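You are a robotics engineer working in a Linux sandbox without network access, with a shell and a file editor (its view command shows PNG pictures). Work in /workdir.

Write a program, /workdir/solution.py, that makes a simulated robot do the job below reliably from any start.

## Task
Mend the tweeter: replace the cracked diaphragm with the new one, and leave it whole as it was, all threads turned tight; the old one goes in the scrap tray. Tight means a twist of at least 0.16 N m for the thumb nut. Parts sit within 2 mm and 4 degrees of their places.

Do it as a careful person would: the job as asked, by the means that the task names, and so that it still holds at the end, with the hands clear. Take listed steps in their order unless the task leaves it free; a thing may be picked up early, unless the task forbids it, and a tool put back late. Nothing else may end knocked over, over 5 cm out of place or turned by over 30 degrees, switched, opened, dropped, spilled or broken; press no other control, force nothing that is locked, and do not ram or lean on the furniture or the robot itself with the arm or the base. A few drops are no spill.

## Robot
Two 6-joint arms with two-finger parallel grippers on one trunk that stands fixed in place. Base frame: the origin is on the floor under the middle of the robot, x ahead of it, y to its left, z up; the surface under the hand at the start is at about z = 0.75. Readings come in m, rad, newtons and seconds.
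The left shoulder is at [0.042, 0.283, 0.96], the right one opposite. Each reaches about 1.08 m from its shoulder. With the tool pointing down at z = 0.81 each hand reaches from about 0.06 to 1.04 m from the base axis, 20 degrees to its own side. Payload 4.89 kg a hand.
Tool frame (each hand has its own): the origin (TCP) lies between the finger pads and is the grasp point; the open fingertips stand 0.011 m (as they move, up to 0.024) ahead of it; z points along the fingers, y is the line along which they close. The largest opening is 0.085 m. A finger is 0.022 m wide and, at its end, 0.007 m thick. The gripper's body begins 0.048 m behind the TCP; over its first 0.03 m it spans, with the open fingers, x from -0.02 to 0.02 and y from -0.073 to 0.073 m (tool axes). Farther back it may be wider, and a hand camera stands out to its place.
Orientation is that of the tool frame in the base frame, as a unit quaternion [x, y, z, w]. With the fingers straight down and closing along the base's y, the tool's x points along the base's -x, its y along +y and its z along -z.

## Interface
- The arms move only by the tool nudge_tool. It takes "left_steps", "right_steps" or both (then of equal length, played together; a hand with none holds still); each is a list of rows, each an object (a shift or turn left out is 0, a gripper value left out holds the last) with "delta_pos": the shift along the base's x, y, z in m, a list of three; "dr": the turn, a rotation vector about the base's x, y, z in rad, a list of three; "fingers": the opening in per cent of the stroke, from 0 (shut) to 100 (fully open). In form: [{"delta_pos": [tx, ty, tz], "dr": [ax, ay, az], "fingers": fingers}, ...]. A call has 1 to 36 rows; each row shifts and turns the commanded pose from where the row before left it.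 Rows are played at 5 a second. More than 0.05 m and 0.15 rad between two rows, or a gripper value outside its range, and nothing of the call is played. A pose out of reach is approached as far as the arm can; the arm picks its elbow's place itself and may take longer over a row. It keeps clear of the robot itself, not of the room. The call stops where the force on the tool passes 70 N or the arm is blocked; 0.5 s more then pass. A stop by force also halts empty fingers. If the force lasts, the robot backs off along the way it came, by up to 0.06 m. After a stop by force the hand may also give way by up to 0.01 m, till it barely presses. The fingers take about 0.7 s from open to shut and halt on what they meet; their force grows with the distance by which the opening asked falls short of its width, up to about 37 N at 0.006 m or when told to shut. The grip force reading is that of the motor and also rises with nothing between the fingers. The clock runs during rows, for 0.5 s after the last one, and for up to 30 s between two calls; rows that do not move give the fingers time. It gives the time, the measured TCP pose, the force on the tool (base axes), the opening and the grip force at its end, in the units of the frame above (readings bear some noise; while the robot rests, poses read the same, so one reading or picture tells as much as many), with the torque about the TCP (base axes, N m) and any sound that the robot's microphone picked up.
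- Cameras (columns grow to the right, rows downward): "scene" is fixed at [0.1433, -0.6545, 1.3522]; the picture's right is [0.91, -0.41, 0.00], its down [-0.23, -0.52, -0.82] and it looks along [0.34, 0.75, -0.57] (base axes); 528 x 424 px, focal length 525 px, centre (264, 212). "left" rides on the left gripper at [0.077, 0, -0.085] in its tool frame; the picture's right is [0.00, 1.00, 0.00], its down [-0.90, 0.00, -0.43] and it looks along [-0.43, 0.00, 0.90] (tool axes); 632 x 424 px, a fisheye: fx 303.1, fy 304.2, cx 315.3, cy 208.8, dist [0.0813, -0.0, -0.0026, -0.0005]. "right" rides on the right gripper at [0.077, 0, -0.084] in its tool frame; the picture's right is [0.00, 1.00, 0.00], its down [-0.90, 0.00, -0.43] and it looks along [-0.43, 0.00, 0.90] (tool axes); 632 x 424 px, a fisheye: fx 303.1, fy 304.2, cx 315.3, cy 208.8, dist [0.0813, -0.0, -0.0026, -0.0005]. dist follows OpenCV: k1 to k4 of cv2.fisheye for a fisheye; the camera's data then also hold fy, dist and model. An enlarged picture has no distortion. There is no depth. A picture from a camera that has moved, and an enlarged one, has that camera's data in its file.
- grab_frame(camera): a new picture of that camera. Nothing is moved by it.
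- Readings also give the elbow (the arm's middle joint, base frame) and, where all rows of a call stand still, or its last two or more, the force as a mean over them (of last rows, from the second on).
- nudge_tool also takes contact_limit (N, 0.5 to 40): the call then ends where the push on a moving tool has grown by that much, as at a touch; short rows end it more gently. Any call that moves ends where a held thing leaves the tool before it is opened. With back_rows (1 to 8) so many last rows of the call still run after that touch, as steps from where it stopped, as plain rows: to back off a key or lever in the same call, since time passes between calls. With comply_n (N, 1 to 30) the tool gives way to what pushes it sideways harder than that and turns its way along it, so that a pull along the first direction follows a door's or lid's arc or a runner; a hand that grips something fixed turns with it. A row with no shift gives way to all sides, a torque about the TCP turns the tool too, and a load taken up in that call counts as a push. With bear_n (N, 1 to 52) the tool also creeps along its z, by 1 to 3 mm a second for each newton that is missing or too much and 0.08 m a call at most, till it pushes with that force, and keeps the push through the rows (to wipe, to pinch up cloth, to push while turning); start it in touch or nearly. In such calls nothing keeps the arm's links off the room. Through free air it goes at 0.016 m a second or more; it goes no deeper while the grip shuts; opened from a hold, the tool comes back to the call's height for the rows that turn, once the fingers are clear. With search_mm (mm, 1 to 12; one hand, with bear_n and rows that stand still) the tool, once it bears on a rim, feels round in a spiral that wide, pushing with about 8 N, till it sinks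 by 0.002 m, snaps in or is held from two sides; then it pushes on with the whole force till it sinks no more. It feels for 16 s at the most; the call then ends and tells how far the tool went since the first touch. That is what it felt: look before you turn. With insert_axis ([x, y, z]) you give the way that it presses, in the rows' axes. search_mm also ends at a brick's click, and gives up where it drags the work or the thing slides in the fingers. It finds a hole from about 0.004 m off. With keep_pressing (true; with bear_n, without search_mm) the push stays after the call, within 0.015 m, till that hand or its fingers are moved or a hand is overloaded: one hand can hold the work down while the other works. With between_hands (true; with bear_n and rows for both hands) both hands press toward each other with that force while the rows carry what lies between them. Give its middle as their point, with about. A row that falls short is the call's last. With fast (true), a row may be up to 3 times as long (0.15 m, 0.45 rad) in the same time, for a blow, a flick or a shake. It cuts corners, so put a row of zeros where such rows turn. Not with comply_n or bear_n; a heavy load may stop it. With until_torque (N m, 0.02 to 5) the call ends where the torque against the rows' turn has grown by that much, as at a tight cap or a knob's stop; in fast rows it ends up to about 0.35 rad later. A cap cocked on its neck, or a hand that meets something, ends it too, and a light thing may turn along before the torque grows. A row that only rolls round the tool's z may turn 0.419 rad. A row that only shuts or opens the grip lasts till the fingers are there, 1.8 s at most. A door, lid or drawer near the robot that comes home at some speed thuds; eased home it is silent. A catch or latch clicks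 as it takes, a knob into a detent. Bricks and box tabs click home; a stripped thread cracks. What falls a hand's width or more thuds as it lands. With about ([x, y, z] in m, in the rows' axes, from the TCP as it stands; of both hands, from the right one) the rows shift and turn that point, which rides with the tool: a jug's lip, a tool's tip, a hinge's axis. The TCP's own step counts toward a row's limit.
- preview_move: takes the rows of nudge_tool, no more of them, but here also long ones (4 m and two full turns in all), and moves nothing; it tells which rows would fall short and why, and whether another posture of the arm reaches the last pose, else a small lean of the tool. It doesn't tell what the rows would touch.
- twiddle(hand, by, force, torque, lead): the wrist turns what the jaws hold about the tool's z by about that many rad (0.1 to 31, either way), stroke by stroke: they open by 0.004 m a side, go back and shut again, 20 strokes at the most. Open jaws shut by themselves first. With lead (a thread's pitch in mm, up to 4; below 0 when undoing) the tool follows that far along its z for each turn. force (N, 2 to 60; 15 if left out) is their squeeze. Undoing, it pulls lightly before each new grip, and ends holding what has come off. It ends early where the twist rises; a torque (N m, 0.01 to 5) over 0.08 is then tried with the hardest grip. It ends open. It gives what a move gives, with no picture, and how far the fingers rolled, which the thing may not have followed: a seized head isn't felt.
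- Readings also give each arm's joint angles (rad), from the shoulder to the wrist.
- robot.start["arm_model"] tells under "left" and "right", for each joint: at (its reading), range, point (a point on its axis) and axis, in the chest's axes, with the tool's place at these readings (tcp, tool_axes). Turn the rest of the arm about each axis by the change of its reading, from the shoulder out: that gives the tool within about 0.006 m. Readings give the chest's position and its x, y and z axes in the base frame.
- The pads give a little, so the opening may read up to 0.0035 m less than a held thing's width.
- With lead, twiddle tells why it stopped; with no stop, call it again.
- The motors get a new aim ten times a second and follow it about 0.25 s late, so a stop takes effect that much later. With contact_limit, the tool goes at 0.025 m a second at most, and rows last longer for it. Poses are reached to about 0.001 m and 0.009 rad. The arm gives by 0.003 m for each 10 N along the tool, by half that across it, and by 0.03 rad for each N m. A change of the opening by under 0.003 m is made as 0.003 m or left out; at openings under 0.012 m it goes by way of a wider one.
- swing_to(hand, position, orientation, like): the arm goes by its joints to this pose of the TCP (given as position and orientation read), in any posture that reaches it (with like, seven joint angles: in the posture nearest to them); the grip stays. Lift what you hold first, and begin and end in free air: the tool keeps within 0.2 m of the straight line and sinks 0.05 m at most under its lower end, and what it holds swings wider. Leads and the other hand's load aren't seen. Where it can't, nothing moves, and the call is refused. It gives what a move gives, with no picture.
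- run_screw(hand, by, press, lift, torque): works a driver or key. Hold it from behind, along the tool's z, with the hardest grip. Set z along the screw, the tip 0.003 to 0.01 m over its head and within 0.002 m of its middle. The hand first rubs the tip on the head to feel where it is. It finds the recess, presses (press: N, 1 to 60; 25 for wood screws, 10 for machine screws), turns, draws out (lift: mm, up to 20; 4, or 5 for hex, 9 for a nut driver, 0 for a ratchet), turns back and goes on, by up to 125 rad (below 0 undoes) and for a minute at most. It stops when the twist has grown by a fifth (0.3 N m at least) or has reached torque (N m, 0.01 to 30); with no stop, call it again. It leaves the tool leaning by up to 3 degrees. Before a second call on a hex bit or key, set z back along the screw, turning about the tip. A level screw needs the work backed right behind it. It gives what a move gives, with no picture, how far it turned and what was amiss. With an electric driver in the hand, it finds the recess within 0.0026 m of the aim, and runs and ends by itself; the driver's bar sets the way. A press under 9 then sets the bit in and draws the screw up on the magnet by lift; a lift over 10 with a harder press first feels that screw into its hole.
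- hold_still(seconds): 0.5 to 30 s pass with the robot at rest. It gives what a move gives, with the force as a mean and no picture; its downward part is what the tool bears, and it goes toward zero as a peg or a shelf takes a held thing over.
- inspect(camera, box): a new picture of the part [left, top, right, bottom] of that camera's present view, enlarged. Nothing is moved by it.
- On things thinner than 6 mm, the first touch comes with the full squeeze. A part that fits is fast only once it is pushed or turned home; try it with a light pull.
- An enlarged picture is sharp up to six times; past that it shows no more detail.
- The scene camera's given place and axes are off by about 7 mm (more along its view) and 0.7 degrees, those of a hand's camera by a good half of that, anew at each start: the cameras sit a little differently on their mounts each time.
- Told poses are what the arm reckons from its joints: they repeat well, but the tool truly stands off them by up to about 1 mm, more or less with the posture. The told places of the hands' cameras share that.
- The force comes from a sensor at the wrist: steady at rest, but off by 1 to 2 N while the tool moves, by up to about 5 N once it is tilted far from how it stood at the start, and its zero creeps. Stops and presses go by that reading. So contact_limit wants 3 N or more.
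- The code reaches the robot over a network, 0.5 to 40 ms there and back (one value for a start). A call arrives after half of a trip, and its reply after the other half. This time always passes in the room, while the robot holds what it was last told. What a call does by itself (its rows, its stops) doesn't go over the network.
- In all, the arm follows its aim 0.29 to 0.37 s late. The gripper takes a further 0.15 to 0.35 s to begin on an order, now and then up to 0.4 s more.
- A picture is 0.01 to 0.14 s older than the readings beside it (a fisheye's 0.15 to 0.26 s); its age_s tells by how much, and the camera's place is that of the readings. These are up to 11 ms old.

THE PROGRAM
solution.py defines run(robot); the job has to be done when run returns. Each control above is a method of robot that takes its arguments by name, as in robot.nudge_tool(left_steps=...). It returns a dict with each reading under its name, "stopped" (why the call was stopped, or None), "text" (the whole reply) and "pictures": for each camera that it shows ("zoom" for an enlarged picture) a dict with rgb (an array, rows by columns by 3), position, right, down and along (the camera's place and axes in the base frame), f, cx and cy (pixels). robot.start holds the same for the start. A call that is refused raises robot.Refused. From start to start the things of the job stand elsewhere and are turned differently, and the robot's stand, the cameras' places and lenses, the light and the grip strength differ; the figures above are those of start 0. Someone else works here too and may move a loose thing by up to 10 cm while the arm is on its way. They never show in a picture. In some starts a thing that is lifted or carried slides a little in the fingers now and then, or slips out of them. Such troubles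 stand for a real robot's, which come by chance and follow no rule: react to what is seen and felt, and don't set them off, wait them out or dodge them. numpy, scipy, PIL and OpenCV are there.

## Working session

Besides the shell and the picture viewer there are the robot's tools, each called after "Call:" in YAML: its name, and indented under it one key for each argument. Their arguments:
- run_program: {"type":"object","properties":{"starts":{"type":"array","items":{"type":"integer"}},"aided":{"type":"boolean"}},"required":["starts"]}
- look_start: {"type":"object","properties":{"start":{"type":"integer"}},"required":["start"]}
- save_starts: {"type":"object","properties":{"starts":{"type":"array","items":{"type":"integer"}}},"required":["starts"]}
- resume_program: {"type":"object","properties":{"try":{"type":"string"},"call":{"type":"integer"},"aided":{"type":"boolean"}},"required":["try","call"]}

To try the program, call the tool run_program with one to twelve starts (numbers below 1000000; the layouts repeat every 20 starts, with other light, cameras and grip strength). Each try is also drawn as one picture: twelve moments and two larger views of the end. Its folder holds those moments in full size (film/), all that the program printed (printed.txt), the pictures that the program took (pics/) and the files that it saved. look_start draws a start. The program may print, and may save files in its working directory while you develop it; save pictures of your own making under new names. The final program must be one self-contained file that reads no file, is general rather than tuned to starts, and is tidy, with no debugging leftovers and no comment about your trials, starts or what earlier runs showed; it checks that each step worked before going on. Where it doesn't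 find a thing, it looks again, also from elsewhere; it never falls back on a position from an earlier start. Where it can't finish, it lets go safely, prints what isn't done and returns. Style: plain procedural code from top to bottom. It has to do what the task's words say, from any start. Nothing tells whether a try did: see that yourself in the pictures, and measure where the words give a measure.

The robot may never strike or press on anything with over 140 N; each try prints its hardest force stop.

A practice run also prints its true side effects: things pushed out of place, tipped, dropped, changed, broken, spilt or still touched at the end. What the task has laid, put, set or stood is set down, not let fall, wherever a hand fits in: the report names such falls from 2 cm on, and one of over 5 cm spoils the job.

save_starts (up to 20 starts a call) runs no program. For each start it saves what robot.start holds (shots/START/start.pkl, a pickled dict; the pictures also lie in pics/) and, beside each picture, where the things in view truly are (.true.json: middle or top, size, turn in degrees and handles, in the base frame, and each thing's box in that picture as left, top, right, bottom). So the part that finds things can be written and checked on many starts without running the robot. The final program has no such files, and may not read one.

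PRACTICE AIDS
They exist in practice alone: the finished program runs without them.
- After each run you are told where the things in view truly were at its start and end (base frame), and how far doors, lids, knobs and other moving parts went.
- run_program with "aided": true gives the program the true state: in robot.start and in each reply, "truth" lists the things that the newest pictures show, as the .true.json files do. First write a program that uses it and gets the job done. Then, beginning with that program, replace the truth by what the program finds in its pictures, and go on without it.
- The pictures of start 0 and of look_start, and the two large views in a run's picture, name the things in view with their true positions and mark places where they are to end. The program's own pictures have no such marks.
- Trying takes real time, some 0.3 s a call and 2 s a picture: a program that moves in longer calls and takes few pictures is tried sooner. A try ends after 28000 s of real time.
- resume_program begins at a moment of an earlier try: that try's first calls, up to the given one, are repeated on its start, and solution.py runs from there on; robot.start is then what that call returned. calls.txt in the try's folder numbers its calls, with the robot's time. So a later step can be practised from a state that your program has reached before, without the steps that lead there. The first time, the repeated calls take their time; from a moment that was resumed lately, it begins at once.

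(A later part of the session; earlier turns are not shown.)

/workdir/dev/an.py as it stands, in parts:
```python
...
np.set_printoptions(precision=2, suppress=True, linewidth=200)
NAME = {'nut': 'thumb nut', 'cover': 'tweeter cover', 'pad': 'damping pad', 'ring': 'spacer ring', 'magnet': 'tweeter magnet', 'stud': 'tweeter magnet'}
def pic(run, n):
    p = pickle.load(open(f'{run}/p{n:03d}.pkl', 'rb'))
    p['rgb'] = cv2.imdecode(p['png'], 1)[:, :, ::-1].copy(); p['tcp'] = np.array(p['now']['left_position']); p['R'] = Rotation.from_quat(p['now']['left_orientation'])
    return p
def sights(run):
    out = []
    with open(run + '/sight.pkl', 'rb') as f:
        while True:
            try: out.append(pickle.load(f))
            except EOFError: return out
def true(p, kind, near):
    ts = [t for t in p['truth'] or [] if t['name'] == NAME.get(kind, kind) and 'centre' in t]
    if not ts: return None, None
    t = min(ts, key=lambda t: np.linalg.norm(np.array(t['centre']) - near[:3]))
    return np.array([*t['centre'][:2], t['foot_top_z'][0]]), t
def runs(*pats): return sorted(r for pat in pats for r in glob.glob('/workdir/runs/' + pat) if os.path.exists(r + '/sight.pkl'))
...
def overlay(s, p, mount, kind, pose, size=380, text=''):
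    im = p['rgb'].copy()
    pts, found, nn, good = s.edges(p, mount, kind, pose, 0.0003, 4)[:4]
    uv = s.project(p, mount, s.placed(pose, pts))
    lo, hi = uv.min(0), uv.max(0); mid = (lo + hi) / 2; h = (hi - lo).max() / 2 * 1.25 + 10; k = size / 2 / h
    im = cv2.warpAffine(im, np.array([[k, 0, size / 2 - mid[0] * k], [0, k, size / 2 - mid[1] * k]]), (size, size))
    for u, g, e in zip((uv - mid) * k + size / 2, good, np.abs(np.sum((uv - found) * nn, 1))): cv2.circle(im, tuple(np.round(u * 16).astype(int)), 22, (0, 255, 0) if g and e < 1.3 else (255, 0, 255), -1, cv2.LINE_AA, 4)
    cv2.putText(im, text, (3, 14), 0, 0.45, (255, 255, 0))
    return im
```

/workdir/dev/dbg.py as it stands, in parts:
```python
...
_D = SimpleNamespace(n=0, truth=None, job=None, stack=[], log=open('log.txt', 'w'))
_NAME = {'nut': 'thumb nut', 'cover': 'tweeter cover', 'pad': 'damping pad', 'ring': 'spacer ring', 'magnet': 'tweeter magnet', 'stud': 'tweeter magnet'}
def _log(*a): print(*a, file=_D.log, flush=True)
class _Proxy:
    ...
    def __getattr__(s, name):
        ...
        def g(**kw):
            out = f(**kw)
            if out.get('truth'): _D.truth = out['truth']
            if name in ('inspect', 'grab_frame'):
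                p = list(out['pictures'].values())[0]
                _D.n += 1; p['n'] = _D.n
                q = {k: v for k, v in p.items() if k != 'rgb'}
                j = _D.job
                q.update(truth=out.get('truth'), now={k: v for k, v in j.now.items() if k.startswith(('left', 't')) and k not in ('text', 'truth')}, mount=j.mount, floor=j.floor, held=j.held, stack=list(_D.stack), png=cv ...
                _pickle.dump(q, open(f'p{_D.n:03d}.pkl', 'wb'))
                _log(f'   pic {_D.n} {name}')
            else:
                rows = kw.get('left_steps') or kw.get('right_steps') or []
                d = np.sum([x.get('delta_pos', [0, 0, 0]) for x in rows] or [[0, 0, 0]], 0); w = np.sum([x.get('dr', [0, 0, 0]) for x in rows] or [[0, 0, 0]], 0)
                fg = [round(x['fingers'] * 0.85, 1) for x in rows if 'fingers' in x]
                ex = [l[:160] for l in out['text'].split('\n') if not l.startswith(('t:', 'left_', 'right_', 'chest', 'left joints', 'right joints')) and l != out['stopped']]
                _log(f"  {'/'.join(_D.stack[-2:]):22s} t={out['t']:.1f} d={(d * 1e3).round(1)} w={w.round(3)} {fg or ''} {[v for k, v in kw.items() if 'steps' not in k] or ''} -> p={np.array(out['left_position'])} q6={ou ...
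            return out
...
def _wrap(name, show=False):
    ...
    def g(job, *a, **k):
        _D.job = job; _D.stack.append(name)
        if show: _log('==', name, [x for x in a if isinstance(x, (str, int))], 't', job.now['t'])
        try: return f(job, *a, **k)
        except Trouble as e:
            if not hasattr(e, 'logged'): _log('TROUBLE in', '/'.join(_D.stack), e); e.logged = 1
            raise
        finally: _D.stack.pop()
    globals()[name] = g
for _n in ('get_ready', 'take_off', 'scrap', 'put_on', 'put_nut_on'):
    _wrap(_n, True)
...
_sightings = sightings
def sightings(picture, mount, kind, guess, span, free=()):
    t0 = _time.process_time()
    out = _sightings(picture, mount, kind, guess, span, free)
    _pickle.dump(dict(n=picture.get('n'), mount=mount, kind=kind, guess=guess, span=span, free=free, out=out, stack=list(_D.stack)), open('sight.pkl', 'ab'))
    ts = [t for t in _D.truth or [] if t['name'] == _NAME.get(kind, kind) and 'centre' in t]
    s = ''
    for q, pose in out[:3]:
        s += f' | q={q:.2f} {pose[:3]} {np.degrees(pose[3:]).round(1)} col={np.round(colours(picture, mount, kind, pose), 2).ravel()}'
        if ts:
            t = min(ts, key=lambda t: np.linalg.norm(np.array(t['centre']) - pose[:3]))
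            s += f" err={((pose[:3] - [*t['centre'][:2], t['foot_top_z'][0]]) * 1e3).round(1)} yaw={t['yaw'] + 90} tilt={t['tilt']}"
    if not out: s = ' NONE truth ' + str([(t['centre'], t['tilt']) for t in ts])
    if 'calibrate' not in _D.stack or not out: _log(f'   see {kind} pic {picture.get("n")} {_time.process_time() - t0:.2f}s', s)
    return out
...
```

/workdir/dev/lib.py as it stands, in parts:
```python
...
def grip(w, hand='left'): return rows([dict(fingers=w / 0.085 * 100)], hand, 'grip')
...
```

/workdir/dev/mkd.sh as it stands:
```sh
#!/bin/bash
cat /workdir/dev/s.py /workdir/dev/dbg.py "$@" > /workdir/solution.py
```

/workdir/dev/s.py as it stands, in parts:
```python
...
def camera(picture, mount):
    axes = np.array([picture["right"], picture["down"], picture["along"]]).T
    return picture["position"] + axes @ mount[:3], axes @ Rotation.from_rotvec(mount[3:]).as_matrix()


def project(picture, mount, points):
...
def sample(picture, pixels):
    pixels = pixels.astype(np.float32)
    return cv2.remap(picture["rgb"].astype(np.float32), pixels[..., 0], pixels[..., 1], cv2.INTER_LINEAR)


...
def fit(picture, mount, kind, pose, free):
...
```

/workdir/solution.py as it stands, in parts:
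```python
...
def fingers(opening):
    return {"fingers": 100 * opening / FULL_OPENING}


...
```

View /workdir/pics/m.png

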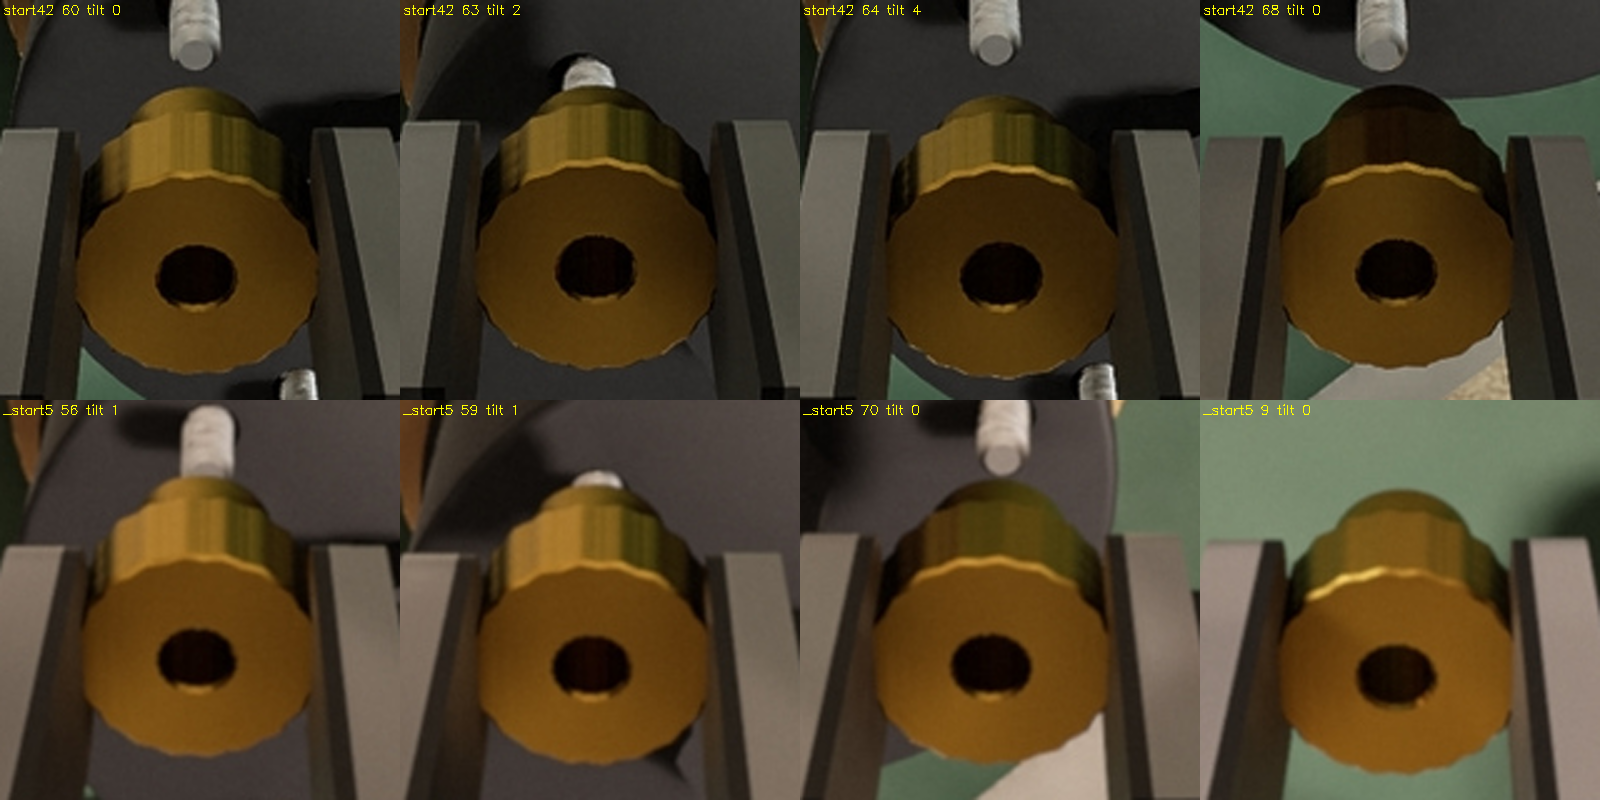

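```bash
cd /workdir/dev && cat > t11.py <<'E'
from an import *
import s
from s import *
data=[]
for run in runs('013*'):
    last=None
    for g in sights(run):
        if 'in_hand' in g['stack'] and g['kind']=='nut':
            p=pic(run,g['n']); T,t=true(p,'nut',g['guess'])
            if t['yaw']!=last: data.append((run,g,p,T,t))
            last=t['yaw']
def radial(p,m,pose,r,h,angs,tint):
    e=camera(p,m)[0]-pose[:3]; a0=np.arctan2(e[1],e[0]); a=a0+np.radians(angs)
    rs=np.arange(r-0.0015,r+0.0015,0.00005)
    pts=pose[:3]+np.stack([np.outer(np.cos(a),rs),np.outer(np.sin(a),rs),np.full((len(a),len(rs)),h)],-1)
    pr=np.sqrt(sample(p,project(p,m,pts))+4).mean(0)
    sl=-np.gradient(pr,axis=0); v=sl@tint if any(tint) else np.linalg.norm(sl,axis=1)
    return rs[v.argmax()]*1e3
B=(1,0.3,-1.3)
for run,g,p,T,t in data:
    m=g['mount']
    q,pose=s.fit(p,m,'nut',np.r_[T,0,0,0],[X,Y])
    print(run[-8:],g['n'],t['tilt'],'far %.2f near %.2f | bore near %.2f far %.2f l %.2f r %.2f | foot %.2f %.2f %.2f'%(radial(p,m,pose,.0114,.021,np.arange(140,220,2),B),radial(p,m,pose,.0114,.021,np.arange(-40,40,2),(0,0,0)),
      *[radial(p,m,pose,.0033,.021,np.arange(a-30,a+30,2),(-1,-0.6,0)) for a in (0,180,90,270)],*[radial(p,m,pose,.0075,0,np.arange(a-10,a+10,2),B) for a in (-35,0,35)]))
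E
python3 t11.py
```

```text
_start21 9 0 far 11.30 near 11.65 | bore near 3.30 far 3.15 l 3.75 r 3.45 | foot 7.20 7.05 7.10
_start21 12 0 far 11.25 near 11.45 | bore near 3.15 far 3.15 l 3.65 r 3.30 | foot 7.10 7.00 7.00
_start21 15 0 far 11.15 near 11.45 | bore near 3.25 far 3.25 l 3.25 r 3.25 | foot 7.20 7.20 7.10
_start42 9 0 far 11.05 near 11.25 | bore near 3.20 far 3.15 l 3.60 r 3.35 | foot 7.15 7.10 7.05
_start42 12 0 far 11.20 near 11.35 | bore near 3.25 far 3.20 l 3.50 r 3.40 | foot 7.40 7.35 7.20
_start42 15 0 far 11.00 near 11.30 | bore near 3.20 far 3.15 l 3.45 r 3.30 | foot 7.10 6.95 6.85
_start42 60 0 far 10.95 near 10.50 | bore near 3.30 far 3.20 l 3.25 r 3.25 | foot 7.15 7.40 7.60
_start42 63 2 far 11.25 near 11.00 | bore near 3.65 far 3.15 l 3.55 r 3.40 | foot 6.90 6.50 7.05
_start42 64 4 far 11.45 near 11.25 | bore near 3.75 far 3.15 l 3.95 r 3.45 | foot 6.40 6.25 6.85
_start42 68 0 far 11.15 near 11.30 | bore near 3.25 far 3.15 l 3.55 r 3.80 | foot 7.00 6.90 6.75
_start42 72 1 far 11.15 near 11.35 | bore near 3.30 far 3.15 l 3.40 r 3.60 | foot 6.85 6.85 7.10
3_start5 9 0 far 11.10 near 11.45 | bore near 3.20 far 3.15 l 3.50 r 3.15 | foot 6.80 6.75 6.95
3_start5 12 0 far 11.00 near 11.55 | bore near 3.25 far 3.10 l 3.35 r 3.35 | foot 7.00 7.05 7.10
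3_start5 15 0 far 11.05 near 11.45 | bore near 3.05 far 3.10 l 3.30 r 3.10 | foot 7.05 7.00 7.15
3_start5 56 1 far 11.00 near 10.55 | bore near 3.15 far 2.90 l 3.45 r 3.40 | foot 7.50 7.40 7.85
3_start5 59 1 far 11.00 near 10.50 | bore near 3.10 far 2.95 l 3.40 r 3.40 | foot 7.30 7.00 8.00
3_start5 60 1 far 10.90 near 10.55 | bore near 3.15 far 2.90 l 3.45 r 3.20 | foot 7.40 7.55 7.60
3_start5 70 0 far 11.15 near 11.40 | bore near 3.10 far 3.10 l 3.50 r 3.40 | foot 7.15 7.05 6.90
```

```bash
cd /workdir/dev && cp s.py s_v1.py && cp dbg.py dbg_v1.py && cat > s.py <<'E'
"""Mend the tweeter: swap its cracked diaphragm for the new one and close it up tight.

The left hand does the work and its camera does the looking. Lengths are in metres and
angles in radians. A pose is six numbers in the base frame: the middle of a part's
underside, and a rotation vector. `job` holds what has been read and found so far.
"""
from itertools import combinations
from types import SimpleNamespace

import cv2
import numpy as np
from scipy.optimize import least_squares
from scipy.spatial.transform import Rotation

DOWN = Rotation.from_quat([0, 1, 0, 0])
UP = np.array([0.0, 0.0, 1.0])
MIDDLE = np.zeros(3)
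X, Y, Z, ROLL, PITCH, YAW = np.eye(6)
FULL_OPENING = 0.085
FINGER_REACH = 0.0241
WRIST = 2.85
ZOOM_BOX = [165, 70, 465, 370]
VANTAGES = [(0.40, 0.10), (0.40, -0.12), (0.40, 0.34), (0.55, 0.10), (0.28, 0.10)]

# Heights over the mat.
SURVEY = 0.35
HOVER = 0.16
CLEAR = 0.108
STUD_TOP = 0.088
KNOB_TOP = 0.087
THREAD_START = 0.0825
TRAY_RIM = 0.024
TRAY_FLOOR = 0.004

STUDS = [0.037 * np.array([np.cos(a), np.sin(a), 0]) for a in np.radians([0, 120, 240])]
TWEETER_RADIUS = 0.06
LEAD = 0.001 / (2 * np.pi)
TIGHT = 0.25
TRIES = 6

# width: between the fingers; grasp: the TCP's height over the part's underside; seat: the
# underside's height in the tweeter; miss: how much higher it stops if it misses its seat.
SIZES = {
    "nut": dict(radius=0.0115, width=0.022, grasp=0.0365, seat=0.076, miss=0.0055),
    "cover": dict(radius=0.05, width=0.0276, grasp=0.0635, seat=0.038, miss=0.0175),
    "pad": dict(radius=0.021, width=0.042, grasp=0.028, seat=0.058, miss=0.004),
    "ring": dict(radius=0.025, width=0.05, grasp=0.024, seat=0.048, miss=0.004),
    "cracked diaphragm": dict(radius=0.025, width=0.05, grasp=0.023, seat=0.038, miss=0.005),
    "new diaphragm": dict(radius=0.025, width=0.05, grasp=0.023, seat=0.038, miss=0.005),
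}

# The circles that show on each thing: radius, height, the arc in view (degrees from the
# side that faces the camera), centre, and the colour that lies inside it.
ALL, NEAR, FAR = (0, 180), (0, 90), (90, 180)
ANY, ORANGE, BRASS = (0.0, 0.0, 0.0), (1.0, -0.3, -0.7), (1.0, 0.3, -1.3)
RIMS = {
    "nut": [(0.0114, 0.021, ALL, MIDDLE, ANY), (0.0033, 0.021, ALL, MIDDLE, ANY)],
    "held nut": [(0.0112, 0.021, (110, 180), MIDDLE, BRASS), (0.0032, 0.021, ALL, MIDDLE, ANY),
                 (0.00705, 0.0, (0, 48), MIDDLE, BRASS)],
    "cover": [(0.0495, 0.038, ALL, MIDDLE, ANY)] + [(0.0037, 0.038, ALL, at, ANY) for at in STUDS],
    "pad": [(0.0205, 0.013, FAR, MIDDLE, ANY), (0.0209, 0.0, NEAR, MIDDLE, ANY)],
    "ring": [(0.0249, 0.014, FAR, MIDDLE, ANY), (0.0214, 0.014, NEAR, MIDDLE, ANY),
             (0.025, 0.0, NEAR, MIDDLE, ANY)],
    "cracked diaphragm": [(0.0237, 0.0107, ALL, MIDDLE, ORANGE)],
    "new diaphragm": [(0.0237, 0.0107, ALL, MIDDLE, ORANGE)],
    "magnet": [(0.0502, 0.038, ALL, MIDDLE, ANY)],
    "stud": [(0.0027, STUD_TOP, FAR, MIDDLE, ANY)],
}
# Upright cylinders: radius, lower and upper height, centre.
POSTS = {
    "magnet": [(0.003, 0.042, 0.087, at) for at in STUDS],
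    "stud": [(0.0031, 0.077, 0.087, MIDDLE)],
}
# Circles of known colour: radius, height, range of hue, range of saturation.
COLOURS = {
    "nut": [(0.0075, 0.021, (20, 70), (0.3, 1))],
    "held nut": [(0.0075, 0.021, (20, 70), (0.3, 1))],
    "cover": [(0.024, 0.038, (-180, 180), (0, 0.45))],
    "pad": [(0.012, 0.013, (25, 90), (0.1, 0.65))],
    "ring": [(0.0232, 0.014, (-25, 14), (0.45, 1))],
    "cracked diaphragm": [(0.0225, 0.0107, (0, 40), (0.45, 1)), (0.007, 0.016, (10, 55), (0.42, 1))],
    "new diaphragm": [(0.0225, 0.0107, (0, 40), (0.45, 1)), (0.007, 0.016, (-180, 180), (0, 0.38))],
    "magnet": [(0.045, 0.038, (-180, 180), (0, 0.35))],
    "stud": [],
}


class Trouble(Exception):
    """A step did not work."""


# ---------------------------------------------------------------- pictures

def camera(picture, mount):
    """The camera's place and axes, corrected by the error of its mount."""
    axes = np.array([picture["right"], picture["down"], picture["along"]]).T
    return picture["position"] + axes @ mount[:3], axes @ Rotation.from_rotvec(mount[3:]).as_matrix()


def project(picture, mount, points):
    eye, axes = camera(picture, mount)
    x, y, z = np.moveaxis((points - eye) @ axes, -1, 0)
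    if picture.get("model") == "fisheye":
        off_axis = np.hypot(x, y) + 1e-9
        angle = np.minimum(np.arctan2(off_axis, z), 1.5)
        scale = angle * np.polyval([*picture["dist"][::-1], 1], angle ** 2) / off_axis
    else:
        scale = 1 / np.maximum(z, 1e-3)
    return np.stack([picture["cx"] + picture["f"] * scale * x,
                     picture["cy"] + picture.get("fy", picture["f"]) * scale * y], -1)


def sample(picture, pixels):
    pixels = pixels.astype(np.float32)
    return cv2.remap(picture["rgb"].astype(np.float32), pixels[..., 0], pixels[..., 1], cv2.INTER_LINEAR)


def plan_view(picture, mount, centre, cells, cell):
    """The level plane through centre as seen from straight above, and each cell's place."""
    steps = np.arange(-cells, cells + 1) * cell
    points = centre + np.stack(np.meshgrid(steps, steps, [0.0], indexing="ij"), -1)[:, :, 0]
    return sample(picture, project(picture, mount, points)), points


def hue_and_saturation(rgb):
    hsv = cv2.cvtColor(rgb.astype(np.float32) / 255, cv2.COLOR_RGB2HSV)
    return (hsv[..., 0] + 180) % 360 - 180, hsv[..., 1]


def green(view):
    hue, saturation = hue_and_saturation(cv2.GaussianBlur(view, (0, 0), 1))
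    return cv2.morphologyEx(((hue > 65) & (saturation > 0.1)).astype(np.uint8), cv2.MORPH_CLOSE, np.ones((3, 3)))


def red(view):
    hue, saturation = hue_and_saturation(view)
    return ((hue > -25) & (hue < 14) & (saturation > 0.4)).astype(np.uint8)


def patches(mask, points):
    """The outlines of a mask's solid patches, in the base's x and y."""
    mask = cv2.morphologyEx(mask, cv2.MORPH_OPEN, np.ones((7, 7)))
    contours = cv2.findContours(mask, cv2.RETR_EXTERNAL, cv2.CHAIN_APPROX_NONE)[0]
    return [points[contour[:, 0, 1], contour[:, 0, 0], :2].astype(np.float32) for contour in contours]


def placed(pose, points):
    return pose[:3] + points @ Rotation.from_rotvec(pose[3:]).as_matrix().T


def apart(a, b):
    return np.linalg.norm(np.subtract(a[:2], b[:2]))


def spokes(count):
    angles = np.linspace(0, 2 * np.pi, count, endpoint=False)
    return np.stack([np.cos(angles), np.sin(angles), 0 * angles], -1)


def circle_scores(picture, mount, centre, span, radius, cell):
    """For each point within span of centre: how well a level circle round it follows edges."""
    margin = int(radius / cell) + 3
    view, points = plan_view(picture, mount, centre, int(span / cell) + margin, cell)
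    dx, dy = np.gradient(cv2.GaussianBlur(np.sqrt(view + 4), (0, 0), 0.8), axis=(0, 1))
    contrast = (dx * dx + dy * dy).sum(axis=2) + 0.03
    i, j = np.mgrid[-margin:margin + 1, -margin:margin + 1]
    circle = np.maximum(0, 1 - np.abs(np.hypot(i, j) - radius / cell) / 1.5)
    circle = circle / circle.sum() * np.exp(2j * np.arctan2(j, i))
    scores = (cv2.filter2D((dx * dx - dy * dy).sum(axis=2) / contrast, -1, circle.real.copy())
              + cv2.filter2D(2 * (dx * dy).sum(axis=2) / contrast, -1, circle.imag.copy()))
    return scores[margin:-margin, margin:-margin], points[margin:-margin, margin:-margin]


def colours(picture, mount, kind, pose):
    seen = []
    for radius, height, _, _ in COLOURS[kind]:
        rgb = sample(picture, project(picture, mount, placed(pose, radius * spokes(36) + height * UP))[None])
        seen.append([value.item() for value in hue_and_saturation(np.median(rgb, axis=1)[None])])
    return seen


def colours_match(picture, mount, kind, pose):
    return all(hues[0] <= hue <= hues[1] and saturations[0] <= saturation <= saturations[1]
               for (hue, saturation), (_, _, hues, saturations) in zip(colours(picture, mount, kind, pose), COLOURS[kind]))


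def outline(kind, pose, eye):
    """Points on a thing's visible edges, in its own axes, with their directions and tints."""
    eye = Rotation.from_rotvec(pose[3:]).inv().apply(eye - pose[:3])
    points, tangents, tints = [], [], []
    for radius, height, arc, at, tint in RIMS[kind]:
        out = spokes(int(np.clip(radius * 6000, 32, 120)))
        facing = np.degrees(np.arccos(np.clip((out @ (eye - at) - radius) / apart(eye, at), -1, 1)))
        out = out[(facing >= arc[0]) & (facing <= arc[1])]
        points += list(at + height * UP + radius * out)
        tangents += list(np.cross(UP, out))
        tints += [tint] * len(out)
    for radius, low, high, at in POSTS.get(kind, []):
        across = np.cross(UP, eye - at)
        for sign in (1, -1):
            for height in np.arange(low, high, 0.0012):
                points.append(at + height * UP + sign * radius * across / np.linalg.norm(across))
                tangents.append(sign * UP)
                tints.append(ANY)
    return np.array(points), np.array(tangents), np.array(tints)


def edges(picture, mount, kind, pose, reach):
    """Look across the expected outline for the edge nearby: points, pixels, normals, found."""
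    eye = camera(picture, mount)[0]
    points, tangents, tints = outline(kind, pose, eye)
    pixels = project(picture, mount, placed(pose, points))
    along = project(picture, mount, placed(pose, points + 1e-4 * tangents)) - pixels
    normals = along[:, ::-1] * [-1, 1] / (np.linalg.norm(along, axis=1)[:, None] + 1e-12)
    scale = np.sqrt(np.maximum(0.0003 * picture["f"] / np.linalg.norm(pose[:3] - eye), 0.01))
    scale = max(scale, scale ** 2)
    offsets = np.linspace(-reach, reach, 6 * reach + 1) * scale
    profiles = sample(picture, pixels[:, None] + normals[:, None] * offsets[None, :, None])
    slopes = -np.gradient(cv2.GaussianBlur(np.sqrt(profiles + 4), (0, 1), 1.5), axis=1)
    strength = np.where(tints.any(axis=1)[:, None], np.einsum("ijk,ik->ij", slopes, tints), np.linalg.norm(slopes, axis=2))
    best = strength.argmax(axis=1)
    seen = (best > 1) & (best < len(offsets) - 2) & (strength.max(axis=1) > 0.04)
    return points, pixels + normals * offsets[best][:, None], normals / scale, seen


def fit(pictures, mount, kind, pose, free):
    """Move the pose in the free directions onto the edges; gives the share that agree, too."""
    free = np.array(free)
    for reach in (8, 5, 4):
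        marks = [edges(picture, mount, kind, pose, reach) for picture in pictures]
        if any(seen.sum() < 12 for _, _, _, seen in marks):
            return 0.0, pose

        def misfit(change):
            return np.concatenate([
                np.sum((project(picture, mount, placed(pose + change @ free, points)) - pixels) * normals, axis=1)[seen]
                for picture, (points, pixels, normals, seen) in zip(pictures, marks)])

        result = least_squares(misfit, np.zeros(len(free)), loss="cauchy", x_scale="jac", ftol=1e-4, max_nfev=15)
        pose = pose + result.x @ free
    return np.sum(np.abs(result.fun) < 1.3) / sum(len(seen) for _, _, _, seen in marks), pose


def hole_angle(picture, mount, pose):
    """The cover's turn, by its three holes: of the three answers, the one nearest the pose's."""
    radius, height = RIMS["cover"][1][:2]
    scores, _ = circle_scores(picture, mount, pose[:3] + height * UP, 0.04, radius, 0.0005)
    cells = np.round(np.linalg.norm(STUDS[0]) * spokes(360)[:, :2] / 0.0005).astype(int) + len(scores) // 2
    degrees = scores[cells[:, 0], cells[:, 1]].reshape(3, 120).sum(axis=0).argmax()
    return pose[5] + (np.radians(degrees) - pose[5] + np.pi / 3) % (2 * np.pi / 3) - np.pi / 3


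def sightings(pictures, mount, kind, guess, span, free=()):
    """The qualities and poses of things of this kind within span of the guess, best first."""
    picture = pictures[0]
    radius, height = RIMS[kind][0][:2]
    cell = 0.001 if span > 0.03 else 0.0004
    scores, points = circle_scores(picture, mount, guess[:3] + height * UP, span, radius, cell)
    peaks = (scores == cv2.dilate(scores, np.ones((7, 7)))) & (scores > 0.15)
    found = []
    for point in points[peaks][np.argsort(-scores[peaks])][:30]:
        pose = np.r_[point - height * UP, guess[3:]]
        if len(found) >= 6 or not colours_match(picture, mount, kind, pose):
            continue
        if kind == "cover":
            pose[5] = hole_angle(picture, mount, pose)
        turns = [YAW] if kind in ("cover", "magnet") else []
        quality, pose = fit(pictures, mount, kind, pose, [X, Y, *turns, *free])
        if quality > 0.42 and colours_match(picture, mount, kind, pose):
            found.append((quality, pose))
    found.sort(key=lambda sighting: -sighting[0])
    return [(quality, pose) for n, (quality, pose) in enumerate(found)
            if all(apart(pose, other) > radius for _, other in found[:n])]


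# ---------------------------------------------------------------- the arm

def tcp(job, hand="left"):
    return np.array(job.now[hand + "_position"])


def attitude(job, hand="left"):
    return Rotation.from_quat(job.now[hand + "_orientation"])


def heading(job):
    x, y, _ = attitude(job).apply([0, 1, 0])
    return np.arctan2(-x, y)


def wrist(job):
    return job.now["left_joint angles"][6]


def upright(yaw=0.0):
    return Rotation.from_rotvec(yaw * UP) * DOWN


def close_look(job):
    return job.robot.inspect(camera="left", box=ZOOM_BOX)["pictures"]["zoom"]


def wide_look(job):
    return job.robot.grab_frame(camera="left")["pictures"]["left"]


def play(job, rows, hand="left", **limits):
    """Play the rows, check that a carried part is still there, and tell what stopped them."""
    for first in range(0, len(rows), 36):
        job.now = job.robot.nudge_tool(**{hand + "_steps": rows[first:first + 36]}, **limits)
        if job.held and job.now["left_finger_gap"] < job.held.width - 0.0025:
            job.held.pose, job.held = np.r_[tcp(job)[:2], job.floor, 0, 0, 0], None
            raise Trouble("it slipped out of the fingers")
        if job.now["stopped"]:
            break
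    return job.now["stopped"]


def shares(total, count):
    return np.diff(np.outer(np.linspace(0, 1, count + 1), total).round(4), axis=0).round(4).tolist()


def set_fingers(job, opening):
    play(job, [{"fingers": 100 * min(opening / FULL_OPENING, 1)}])


def shift(job, by, turn=(0, 0, 0), step=0.04, rest=0, hand="left", **limits):
    count = int(max(1, np.ceil(np.linalg.norm(by) / step), np.ceil(np.linalg.norm(turn) / 0.14)))
    rows = [{"delta_pos": a, "dr": b} for a, b in zip(shares(by, count), shares(turn, count))]
    return play(job, rows + [{"delta_pos": [0, 0, 0]}] * rest, hand, **limits)


def move(job, to, facing, hand="left", **options):
    turn = (facing * attitude(job, hand).inv()).as_rotvec()
    if shift(job, to - tcp(job, hand), turn, hand=hand, **options):
        raise Trouble("the arm was stopped on its way")


def feel_to(job, height, step, limit):
    """Go straight up or down to this height; tells whether a touch ended it."""
    return shift(job, (height - tcp(job)[2]) * UP, step=step, contact_limit=limit)


def rise(job, height=HOVER):
    if tcp(job)[2] < job.floor + height - 0.003:
        shift(job, (job.floor + height - tcp(job)[2]) * UP, step=0.025)


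def roll(job, angle, step=0.41, **limits):
    return play(job, [{"dr": share} for share in shares(angle * UP, int(abs(angle) / step) + 1)], **limits)


def travel(job, point, height, yaw=0.0, rest=2):
    """Go up, across and down, to stand upright over the point at this height over the mat."""
    rise(job, height)
    angle = (wrist(job) + yaw - heading(job) + np.pi) % (2 * np.pi) - np.pi - wrist(job)
    if abs(angle) > 0.1:
        roll(job, angle)
    if tcp(job)[2] > job.floor + height + 0.003:
        move(job, np.r_[point[:2], tcp(job)[2]], upright(yaw))
    move(job, np.r_[point[:2], job.floor + height], upright(yaw), rest=rest)


def align(job, point, tolerance=0.0004):
    """Nudge the TCP over the point; the joints move in small steps, so it may take a few."""
    for attempt in range(7):
        error = np.r_[point[:2] - tcp(job)[:2], 0]
        if np.linalg.norm(error) < tolerance + 0.00005 * attempt:
            break
        shift(job, error * (1 if np.linalg.norm(error) > 0.0015 else 0.6))


def reachable(job, point):
    way = point - tcp(job)
    reply = job.robot.preview_move(left_steps=[{"delta_pos": [*way[:2].tolist(), 0]}, {"delta_pos": [0, 0, float(way[2])]}])
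    return not reply.get("left hand would fall short", "").startswith("row")


def squeeze(job, part):
    set_fingers(job, part.width - 0.004)
    if abs(job.now["left_finger_gap"] - part.width) > 0.0025:
        release(job, part)
        raise Trouble("the fingers did not close on it")


def release(job, part):
    job.held = None
    set_fingers(job, part.width + 0.011)


# ---------------------------------------------------------------- finding things

def seat(job, part):
    return np.r_[placed(job.tweeter, part.at + part.seat * UP), job.tweeter[3:]]


def on_tweeter(job, pose):
    return pose[2] > job.floor + 0.025 and apart(pose, job.tweeter) < TWEETER_RADIUS


def on_stud(job, pose):
    return on_tweeter(job, pose) and any(apart(pose, placed(job.tweeter, at)) < 0.005 for at in STUDS)


def pose_of_studs(points, floor):
    centre = points[:, :2].mean(axis=0)
    yaw = np.angle(np.sum(((points[:, :2] - centre) @ [1, 1j]) ** 3)) / 3
    return np.r_[centre, floor, 0, 0, yaw]


def nut_triangle(job, picture, span):
    guess = np.r_[tcp(job)[:2], job.floor + SIZES["nut"]["seat"], 0, 0, 0]
    nuts = [pose[:3] for _, pose in sightings([picture], job.mount, "nut", guess, span)]
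    for trio in combinations(nuts, 3):
        if all(abs(apart(a, b) - apart(*STUDS[:2])) < 0.005 for a, b in combinations(trio, 2)):
            return np.array(trio)
    return None


def find_tweeter(job):
    for vantage in VANTAGES:
        travel(job, vantage, SURVEY)
        nuts = nut_triangle(job, wide_look(job), 0.3)
        if nuts is None:
            continue
        travel(job, nuts.mean(axis=0), HOVER)
        nuts = nut_triangle(job, close_look(job), 0.07)
        if nuts is not None:
            job.tweeter = pose_of_studs(nuts, job.floor)
            return
    raise Trouble("the tweeter was not found")


def feel_height(job):
    """Touch the cover's knob with shut fingers: all heights are reckoned from it."""
    travel(job, job.tweeter, HOVER, rest=0)
    set_fingers(job, 0)
    expected = job.floor + KNOB_TOP + FINGER_REACH
    if not feel_to(job, expected + 0.012, 0.003, 4) and not feel_to(job, expected - 0.02, 0.001, 4):
        raise Trouble("the cover's knob was not felt")
    job.floor = job.tweeter[2] = tcp(job)[2] - FINGER_REACH - KNOB_TOP
    rise(job)
    set_fingers(job, FULL_OPENING)


def calibrate(job):
    """Find how the camera sits on its mount, from four views of the three nuts."""
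    pictures = []
    for height, yaw in ((0.2, 0), (0.15, 1.57), (0.15, -1.57), (0.15, 0)):
        travel(job, job.tweeter, height, yaw)
        pictures.append(close_look(job))
    top = RIMS["nut"][0][1] * UP
    level = job.floor + SIZES["nut"]["seat"]
    nuts = placed(job.tweeter, np.array(STUDS))[:, :2]
    for _ in range(2):
        marks = [(picture, n, project(picture, job.mount, pose[:3] + top))
                 for picture in pictures for n in range(3)
                 for _, pose in sightings([picture], job.mount, "nut", np.r_[nuts[n], level, 0, 0, 0], 0.016)[:1]]
        if len(marks) < 9:
            raise Trouble("the nuts were not seen well enough to calibrate the camera")

        def misfit(unknowns):
            mount, points = unknowns[:6], np.c_[unknowns[6:].reshape(3, 2), [level] * 3] + top
            errors = [project(picture, mount, points[n]) - pixel for picture, n, pixel in marks]
            return np.r_[np.ravel(errors), mount[:3] / 0.02, mount[3:] / 0.04]

        result = least_squares(misfit, np.r_[job.mount, nuts.ravel()], loss="soft_l1", x_scale=0.001)
        job.mount, nuts = result.x[:6], result.x[6:].reshape(3, 2)
    if np.median(np.abs(result.fun)) > 1:
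        raise Trouble("the camera's views do not agree")
    job.tweeter = pose_of_studs(nuts, job.floor)


def find_mat(job):
    for height in (SURVEY, SURVEY - 0.08):
        travel(job, job.tweeter, height)
        view, points = plan_view(wide_look(job), job.mount, job.tweeter[:3], 200, 0.002)
        large = [patch for patch in patches(green(view), points) if cv2.contourArea(patch) > 0.008]
        if large:
            job.mat = cv2.convexHull(np.vstack(large))
            return
    raise Trouble("the mat was not found")


def find_tray(job):
    for vantage, height in [(tcp(job), tcp(job)[2] - job.floor)] + [(vantage, SURVEY) for vantage in VANTAGES[:3]]:
        travel(job, vantage, height)
        view, points = plan_view(wide_look(job), job.mount, np.r_[vantage[:2], job.floor + TRAY_RIM], 200, 0.002)
        for patch in patches(red(view), points):
            centre, sides, _ = cv2.minAreaRect(patch)
            if 0.09 < min(sides) and max(sides) < 0.135 and cv2.contourArea(patch) > 0.7 * np.prod(sides):
                job.tray, job.tray_rim = np.r_[centre, job.floor + TRAY_FLOOR], patch
                return
    raise Trouble("the scrap tray was not found")


def look_from_above(job, kind, guess, span):
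    """The exact place of a thing whose height and rough place are known."""
    for offset, height in (((0, 0), HOVER), ((-0.02, 0.015), HOVER + 0.02), ((0.01, -0.02), HOVER + 0.04)):
        travel(job, guess[:2] + offset, height)
        for _, pose in sightings([close_look(job)], job.mount, kind, guess, span):
            return pose
    raise Trouble(f"the {kind} is not where it was")


def look_from_both_sides(job, kind, guess, span, heights):
    """Sightings that include a thing's height and lean, starting from each of these heights."""
    pictures = []
    for side in (-0.035, 0.035):
        travel(job, guess[:2] + [0, side], HOVER + 0.01)
        pictures.append(close_look(job))
    found = [sighting for height in heights for sighting in sightings(
        pictures, job.mount, kind, np.r_[guess[:2], job.floor + height, 0, 0, guess[5]], span, [Z, ROLL, PITCH])]
    return sorted(found, key=lambda sighting: -sighting[0])


def unclaimed(job, part, pose):
    """Whether no other part is known to lie there."""
    return all(np.linalg.norm(other.pose[:3] - pose[:3]) > 0.01
               for other in job.parts if other is not part and other.pose is not None and other.radius == part.radius)


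def search(job, part):
    """Find a part that may be anywhere on the tweeter or on the mat."""
    last = job.tweeter if part.pose is None else part.pose
    for vantage, height in [(last, HOVER + 0.05)] + [(job.tweeter[:2] + [0, y], 0.27) for y in (0.12, -0.12, 0)]:
        travel(job, vantage, height)
        guess = np.r_[vantage[:2], job.floor, 0, 0, 0]
        places = [(pose, 0.015, [0]) for _, pose in sightings([wide_look(job)], job.mount, part.kind, guess, 0.35)
                  if cv2.pointPolygonTest(job.mat, pose[:2].tolist(), True) > -0.03 and unclaimed(job, part, pose)]
        tweeter = [(job.tweeter, 0.05, np.arange(0.038, 0.09, 0.0095))]
        for place in tweeter + places if on_tweeter(job, last) else places + tweeter:
            for quality, pose in look_from_both_sides(job, part.kind, *place):
                if quality > 0.5 and unclaimed(job, part, pose):
                    part.pose = pose
                    return
    raise Trouble(f"the {part.kind} was not found")


def free_spot(job, part):
    """The nearest place to the tweeter where the mat has room for the part and the fingers."""
    for height in (HOVER, HOVER + 0.1):
        travel(job, job.tweeter, height)
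        view, points = plan_view(wide_look(job), job.mount, job.tweeter[:3], 170, 0.002)
        distance = np.linalg.norm(points - job.tweeter[:3], axis=2)
        for gap in (0.03, 0.02):
            size = [2 * int((part.radius + room) / 0.002) + 1 for room in (gap, gap / 2)]
            free = cv2.erode(green(view), cv2.getStructuringElement(cv2.MORPH_ELLIPSE, size), borderValue=0) > 0
            free &= distance > TWEETER_RADIUS + part.radius + gap + 0.01
            while free.any():
                spot = points[free][distance[free].argmin()]
                if reachable(job, spot + [-gap, 0, part.grasp]):
                    return spot
                free &= np.linalg.norm(points - spot, axis=2) > 0.015
    raise Trouble("there is no free place on the mat")


def in_hand(job):
    """The pose of the held part. A nut is too small to tell its depth, which is left as known."""
    kind = "held nut" if job.held.kind == "nut" else job.held.kind
    guess = np.r_[tcp(job) + attitude(job).apply(job.grip), 0, 0, heading(job) + job.twist]
    lean = np.r_[0, 0, 0, attitude(job).apply([0, 1, 0])]
    for _, pose in sightings([close_look(job)], job.mount, kind, guess, 0.012, [lean] if kind == "held nut" else [lean, Z]):
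        job.grip = attitude(job).inv().apply(pose[:3] - tcp(job))
        job.twist = pose[5] - heading(job)
        return pose
    raise Trouble("it is not seen between the fingers")


# ---------------------------------------------------------------- handling

def grasp_yaw(job, part):
    """The turn of the hand that leaves the fingers room on both sides of the part."""
    if on_tweeter(job, part.pose):
        return job.tweeter[5]
    if part.kind == "cover":
        return part.pose[5]
    things = [(job.tweeter, TWEETER_RADIUS + 0.02)] + [(point, 0) for point in job.tray_rim[::4]]
    things += [(other.pose, other.radius) for other in job.parts if other is not part]

    def merit(yaw):
        out = (part.width / 2 + 0.01) * np.array([-np.sin(yaw), np.cos(yaw)])
        room = min(apart(part.pose[:2] + side * out, at) - radius for side in (1, -1) for at, radius in things)
        return min(room, 0.016) - 0.001 * abs(yaw)

    return max(np.linspace(-1.5, 1.5, 13), key=merit)


def reach_for(job, part):
    """Look at the part once more and bring the open fingers down round it."""
    part.pose = look_from_above(job, part.kind, part.pose, 0.012)
    release(job, part)
    travel(job, part.pose, HOVER, grasp_yaw(job, part), rest=0)
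    threaded = part.kind == "nut" and on_stud(job, part.pose)
    if threaded:
        roll(job, -WRIST - wrist(job))
    if feel_to(job, part.pose[2] + part.grasp, 0.005, 5):
        raise Trouble("the fingers met something on the way down")
    align(job, part.pose, 0.0004 if on_tweeter(job, part.pose) else 0.0007)
    return threaded


def held_by_thread(job):
    """Try a light pull on the gripped nut, and go back if it holds."""
    height = tcp(job)[2]
    holds = shift(job, 0.008 * UP, step=0.001, contact_limit=5)
    if holds:
        shift(job, (height - tcp(job)[2]) * UP)
    return holds


def unscrew(job, nut):
    """Undo the nut stroke by stroke; it ends in the fingers, just over its stud."""
    for _ in range(10):
        squeeze(job, nut)
        roll(job, WRIST - wrist(job))
        nut.pose[2] += 2 * WRIST * LEAD
        if nut.pose[2] > job.floor + THREAD_START - 0.0007 and not held_by_thread(job):
            return
        release(job, nut)
        roll(job, -WRIST - wrist(job))
        shift(job, (nut.pose[2] + nut.grasp - tcp(job)[2]) * UP)
    raise Trouble("it does not come off its stud")


def fetch(job, part):
    """Take hold of the part and lift it clear of the tweeter."""
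    if reach_for(job, part):
        unscrew(job, part)
        job.grip = part.grasp * UP
    else:
        squeeze(job, part)
        job.grip = attitude(job).inv().apply(part.pose[:3] - tcp(job))
    job.held, job.twist = part, 0.0
    height = tcp(job)[2]
    if on_tweeter(job, part.pose) and feel_to(job, job.floor + CLEAR + part.grasp, 0.005, 12):
        feel_to(job, height, 0.002, 15)
        release(job, part)
        raise Trouble("it is stuck")


def carry(job, point, yaw=0.0):
    travel(job, point, CLEAR + job.grip[2], yaw, rest=0)


def hold_over(job, target):
    """Look at the held part and hold it level over the target; gives the TCP's goal."""
    shift(job, np.zeros(3), rest=1)
    pose = in_hand(job)
    turn = np.r_[-pose[3:5], 0] if np.linalg.norm(pose[3:5]) > 0.035 else np.zeros(3)
    if job.held.kind == "cover":
        turn[2] = (target[5] - pose[5] + np.pi / 3) % (2 * np.pi / 3) - np.pi / 3
    offset = Rotation.from_rotvec(turn).apply(tcp(job) - pose[:3])
    shift(job, np.r_[target[:2], pose[2]] + offset - tcp(job), turn)
    return target[:3] + offset


def set_down(job, spot):
    """Lower the held part until it stands on the spot, and let go."""
    part = job.held
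    target = np.r_[spot, job.tweeter[3:]]
    carry(job, target, target[5] if part.kind == "cover" else 0.0)
    shift(job, (spot[2] + 0.05 + job.grip[2] - tcp(job)[2]) * UP)
    goal = hold_over(job, target)
    if feel_to(job, goal[2] + 0.008, 0.005, 4) or not feel_to(job, goal[2] - 0.006, 0.001, 3):
        raise Trouble("it did not land where it should")
    part.pose = target
    release(job, part)
    rise(job)


def insert(job, target):
    """Lower the held part into its place, tapping round about until it sinks, and let go."""
    part = job.held
    carry(job, target, target[5] - job.twist if part.kind == "cover" else job.tweeter[5])
    goal = hold_over(job, target)
    if feel_to(job, goal[2] + part.miss + 0.007, 0.004, 4):
        raise Trouble("it met something on the way down")
    for offsets in ([MIDDLE], [MIDDLE], 0.0009 * spokes(4), 0.0017 * spokes(6)):
        goal = hold_over(job, target)
        for offset in offsets:
            align(job, goal + offset)
            if not feel_to(job, goal[2] - 0.004, 0.001, 4):
                raise Trouble("it did not land where it should")
            if tcp(job)[2] < goal[2] + (0.004 if part.kind == "nut" else 0.0018):
                part.pose = target
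                return release(job, part)
            if part.kind == "nut":
                job.grip[2] = tcp(job)[2] - job.floor - STUD_TOP
            shift(job, 0.004 * UP, step=0.003)
    raise Trouble("it does not go into its place")


def grip_anew(job, nut):
    """Open, wind the wrist back, follow the nut down and shut again."""
    release(job, nut)
    roll(job, WRIST - wrist(job))
    shift(job, (nut.pose[2] + nut.grasp - tcp(job)[2]) * UP)
    squeeze(job, nut)


def turn_down(job, nut, step):
    """One stroke of the wrist; tells whether a rising twist ended it."""
    start = wrist(job)
    stopped = roll(job, -WRIST - start, step, until_torque=0.1)
    nut.pose[2] -= (start - wrist(job)) * LEAD
    return stopped


def run_down(job, nut):
    """Turn a nut that sits on the start of its thread until it meets the cover."""
    move(job, nut.pose[:3] + nut.grasp * UP, upright(heading(job)))
    roll(job, WRIST - wrist(job))
    align(job, nut.pose)
    squeeze(job, nut)
    shift(job, -0.001 * UP)
    turn_down(job, nut, 0.41)
    if not held_by_thread(job):
        job.held, job.grip = nut, nut.grasp * UP
        raise Trouble("it did not catch the thread")
    for _ in range(10):
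        grip_anew(job, nut)
        near = nut.pose[2] < job.floor + nut.seat + 0.0023
        if turn_down(job, nut, 0.16 if near else 0.41):
            if near:
                return
            raise Trouble("it jams on its thread")
    raise Trouble("it does not run down")


def tighten(job, nut):
    """Turn on in small steps, with the hardest grip, until the wrist at rest reads it tight."""
    release(job, nut)
    roll(job, max(0.0, -wrist(job)))
    slack = job.now["left_wrist_torque"][2]
    squeeze(job, nut)
    set_fingers(job, 0)
    for _ in range(40):
        roll(job, -0.04)
        if job.now["left_wrist_torque"][2] - slack > TIGHT:
            release(job, nut)
            return rise(job)
    raise Trouble("it does not get tight")


def check_seated(job, part):
    """See that the part sits in its place, at its height and level."""
    target = seat(job, part)
    for _, pose in look_from_both_sides(job, part.kind, target, 0.005, [part.seat])[:1]:
        if np.linalg.norm(pose[:3] - target[:3]) < 0.003 and np.linalg.norm(pose[3:5]) < 0.1:
            return
    raise Trouble("it is not seen sitting in its place")


# ---------------------------------------------------------------- the job

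def get_ready(job, spare):
    for hand in ("left", "right"):
        shift(job, max(0.0, job.floor + SURVEY - tcp(job, hand)[2]) * UP, hand=hand)
    move(job, np.array([0.42, -0.48, job.floor + SURVEY]), DOWN, hand="right")
    find_tweeter(job)
    feel_height(job)
    calibrate(job)
    for part in job.parts:
        part.pose = None if part is spare else seat(job, part)
    find_mat(job)
    find_tray(job)
    search(job, spare)


def take_off(job, part):
    if on_tweeter(job, part.pose):
        spot = free_spot(job, part)
        fetch(job, part)
        set_down(job, spot)


def scrap(job, part):
    fetch(job, part)
    carry(job, job.tray)
    find_tray(job)
    set_down(job, job.tray)
    part.pose = look_from_above(job, part.kind, part.pose, 0.025)


def put_on(job, part):
    if not on_tweeter(job, part.pose):
        job.tweeter = look_from_above(job, "magnet", job.tweeter, 0.02)
    fetch(job, part)
    insert(job, seat(job, part))
    check_seated(job, part)


def screw_on(job, nut):
    stud = np.r_[seat(job, nut)[:2], job.floor, 0, 0, 0]
    if not on_tweeter(job, nut.pose):
        stud = look_from_above(job, "stud", stud, 0.004)
    fetch(job, nut)
    insert(job, stud + THREAD_START * Z)
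    run_down(job, nut)
    tighten(job, nut)
    nut.pose[2] = job.floor + nut.seat
    check_seated(job, nut)


def go_over(job, nut):
    reach_for(job, nut)
    tighten(job, nut)


def withdraw(job):
    """Bring the hand up and clear, and set down what it holds."""
    if not job.held:
        set_fingers(job, job.now["left_finger_gap"] + 0.008)
    if tcp(job)[2] < job.floor + HOVER:
        feel_to(job, job.floor + HOVER, 0.005, 15)
    if job.held:
        set_down(job, free_spot(job, job.held))


def persist(job, what, step, part):
    """Do a step; after any trouble clear the hand, find the part again and start over."""
    for attempt in range(TRIES):
        try:
            if attempt:
                withdraw(job)
            if attempt and step is not get_ready:
                search(job, part)
            return step(job, part)
        except Trouble as why:
            print(f"{what}: {why}")
    raise Trouble(f"could not {what}")


def let_go(job):
    """Leave the work with nothing in the hand and the hand clear."""
    for _ in range(3):
        try:
            return withdraw(job)
        except Trouble as why:
            print(f"let go: {why}")
    part, job.held = job.held, None
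    if part:
        feel_to(job, job.floor + part.grasp - 0.005, 0.003, 4)
        release(job, part)
    rise(job)


def run(robot):
    nuts = [SimpleNamespace(kind="nut", at=at, pose=None, **SIZES["nut"]) for at in STUDS]
    cover, pad, ring, cracked, spare = others = [
        SimpleNamespace(kind=kind, at=MIDDLE, pose=None, **SIZES[kind])
        for kind in ("cover", "pad", "ring", "cracked diaphragm", "new diaphragm")]
    job = SimpleNamespace(robot=robot, now=robot.start, mount=np.zeros(6), floor=0.76, held=None, parts=nuts + others)

    steps = [("find the things", get_ready, spare)]
    steps += [(f"undo nut {n}", take_off, nut) for n, nut in enumerate(nuts, 1)]
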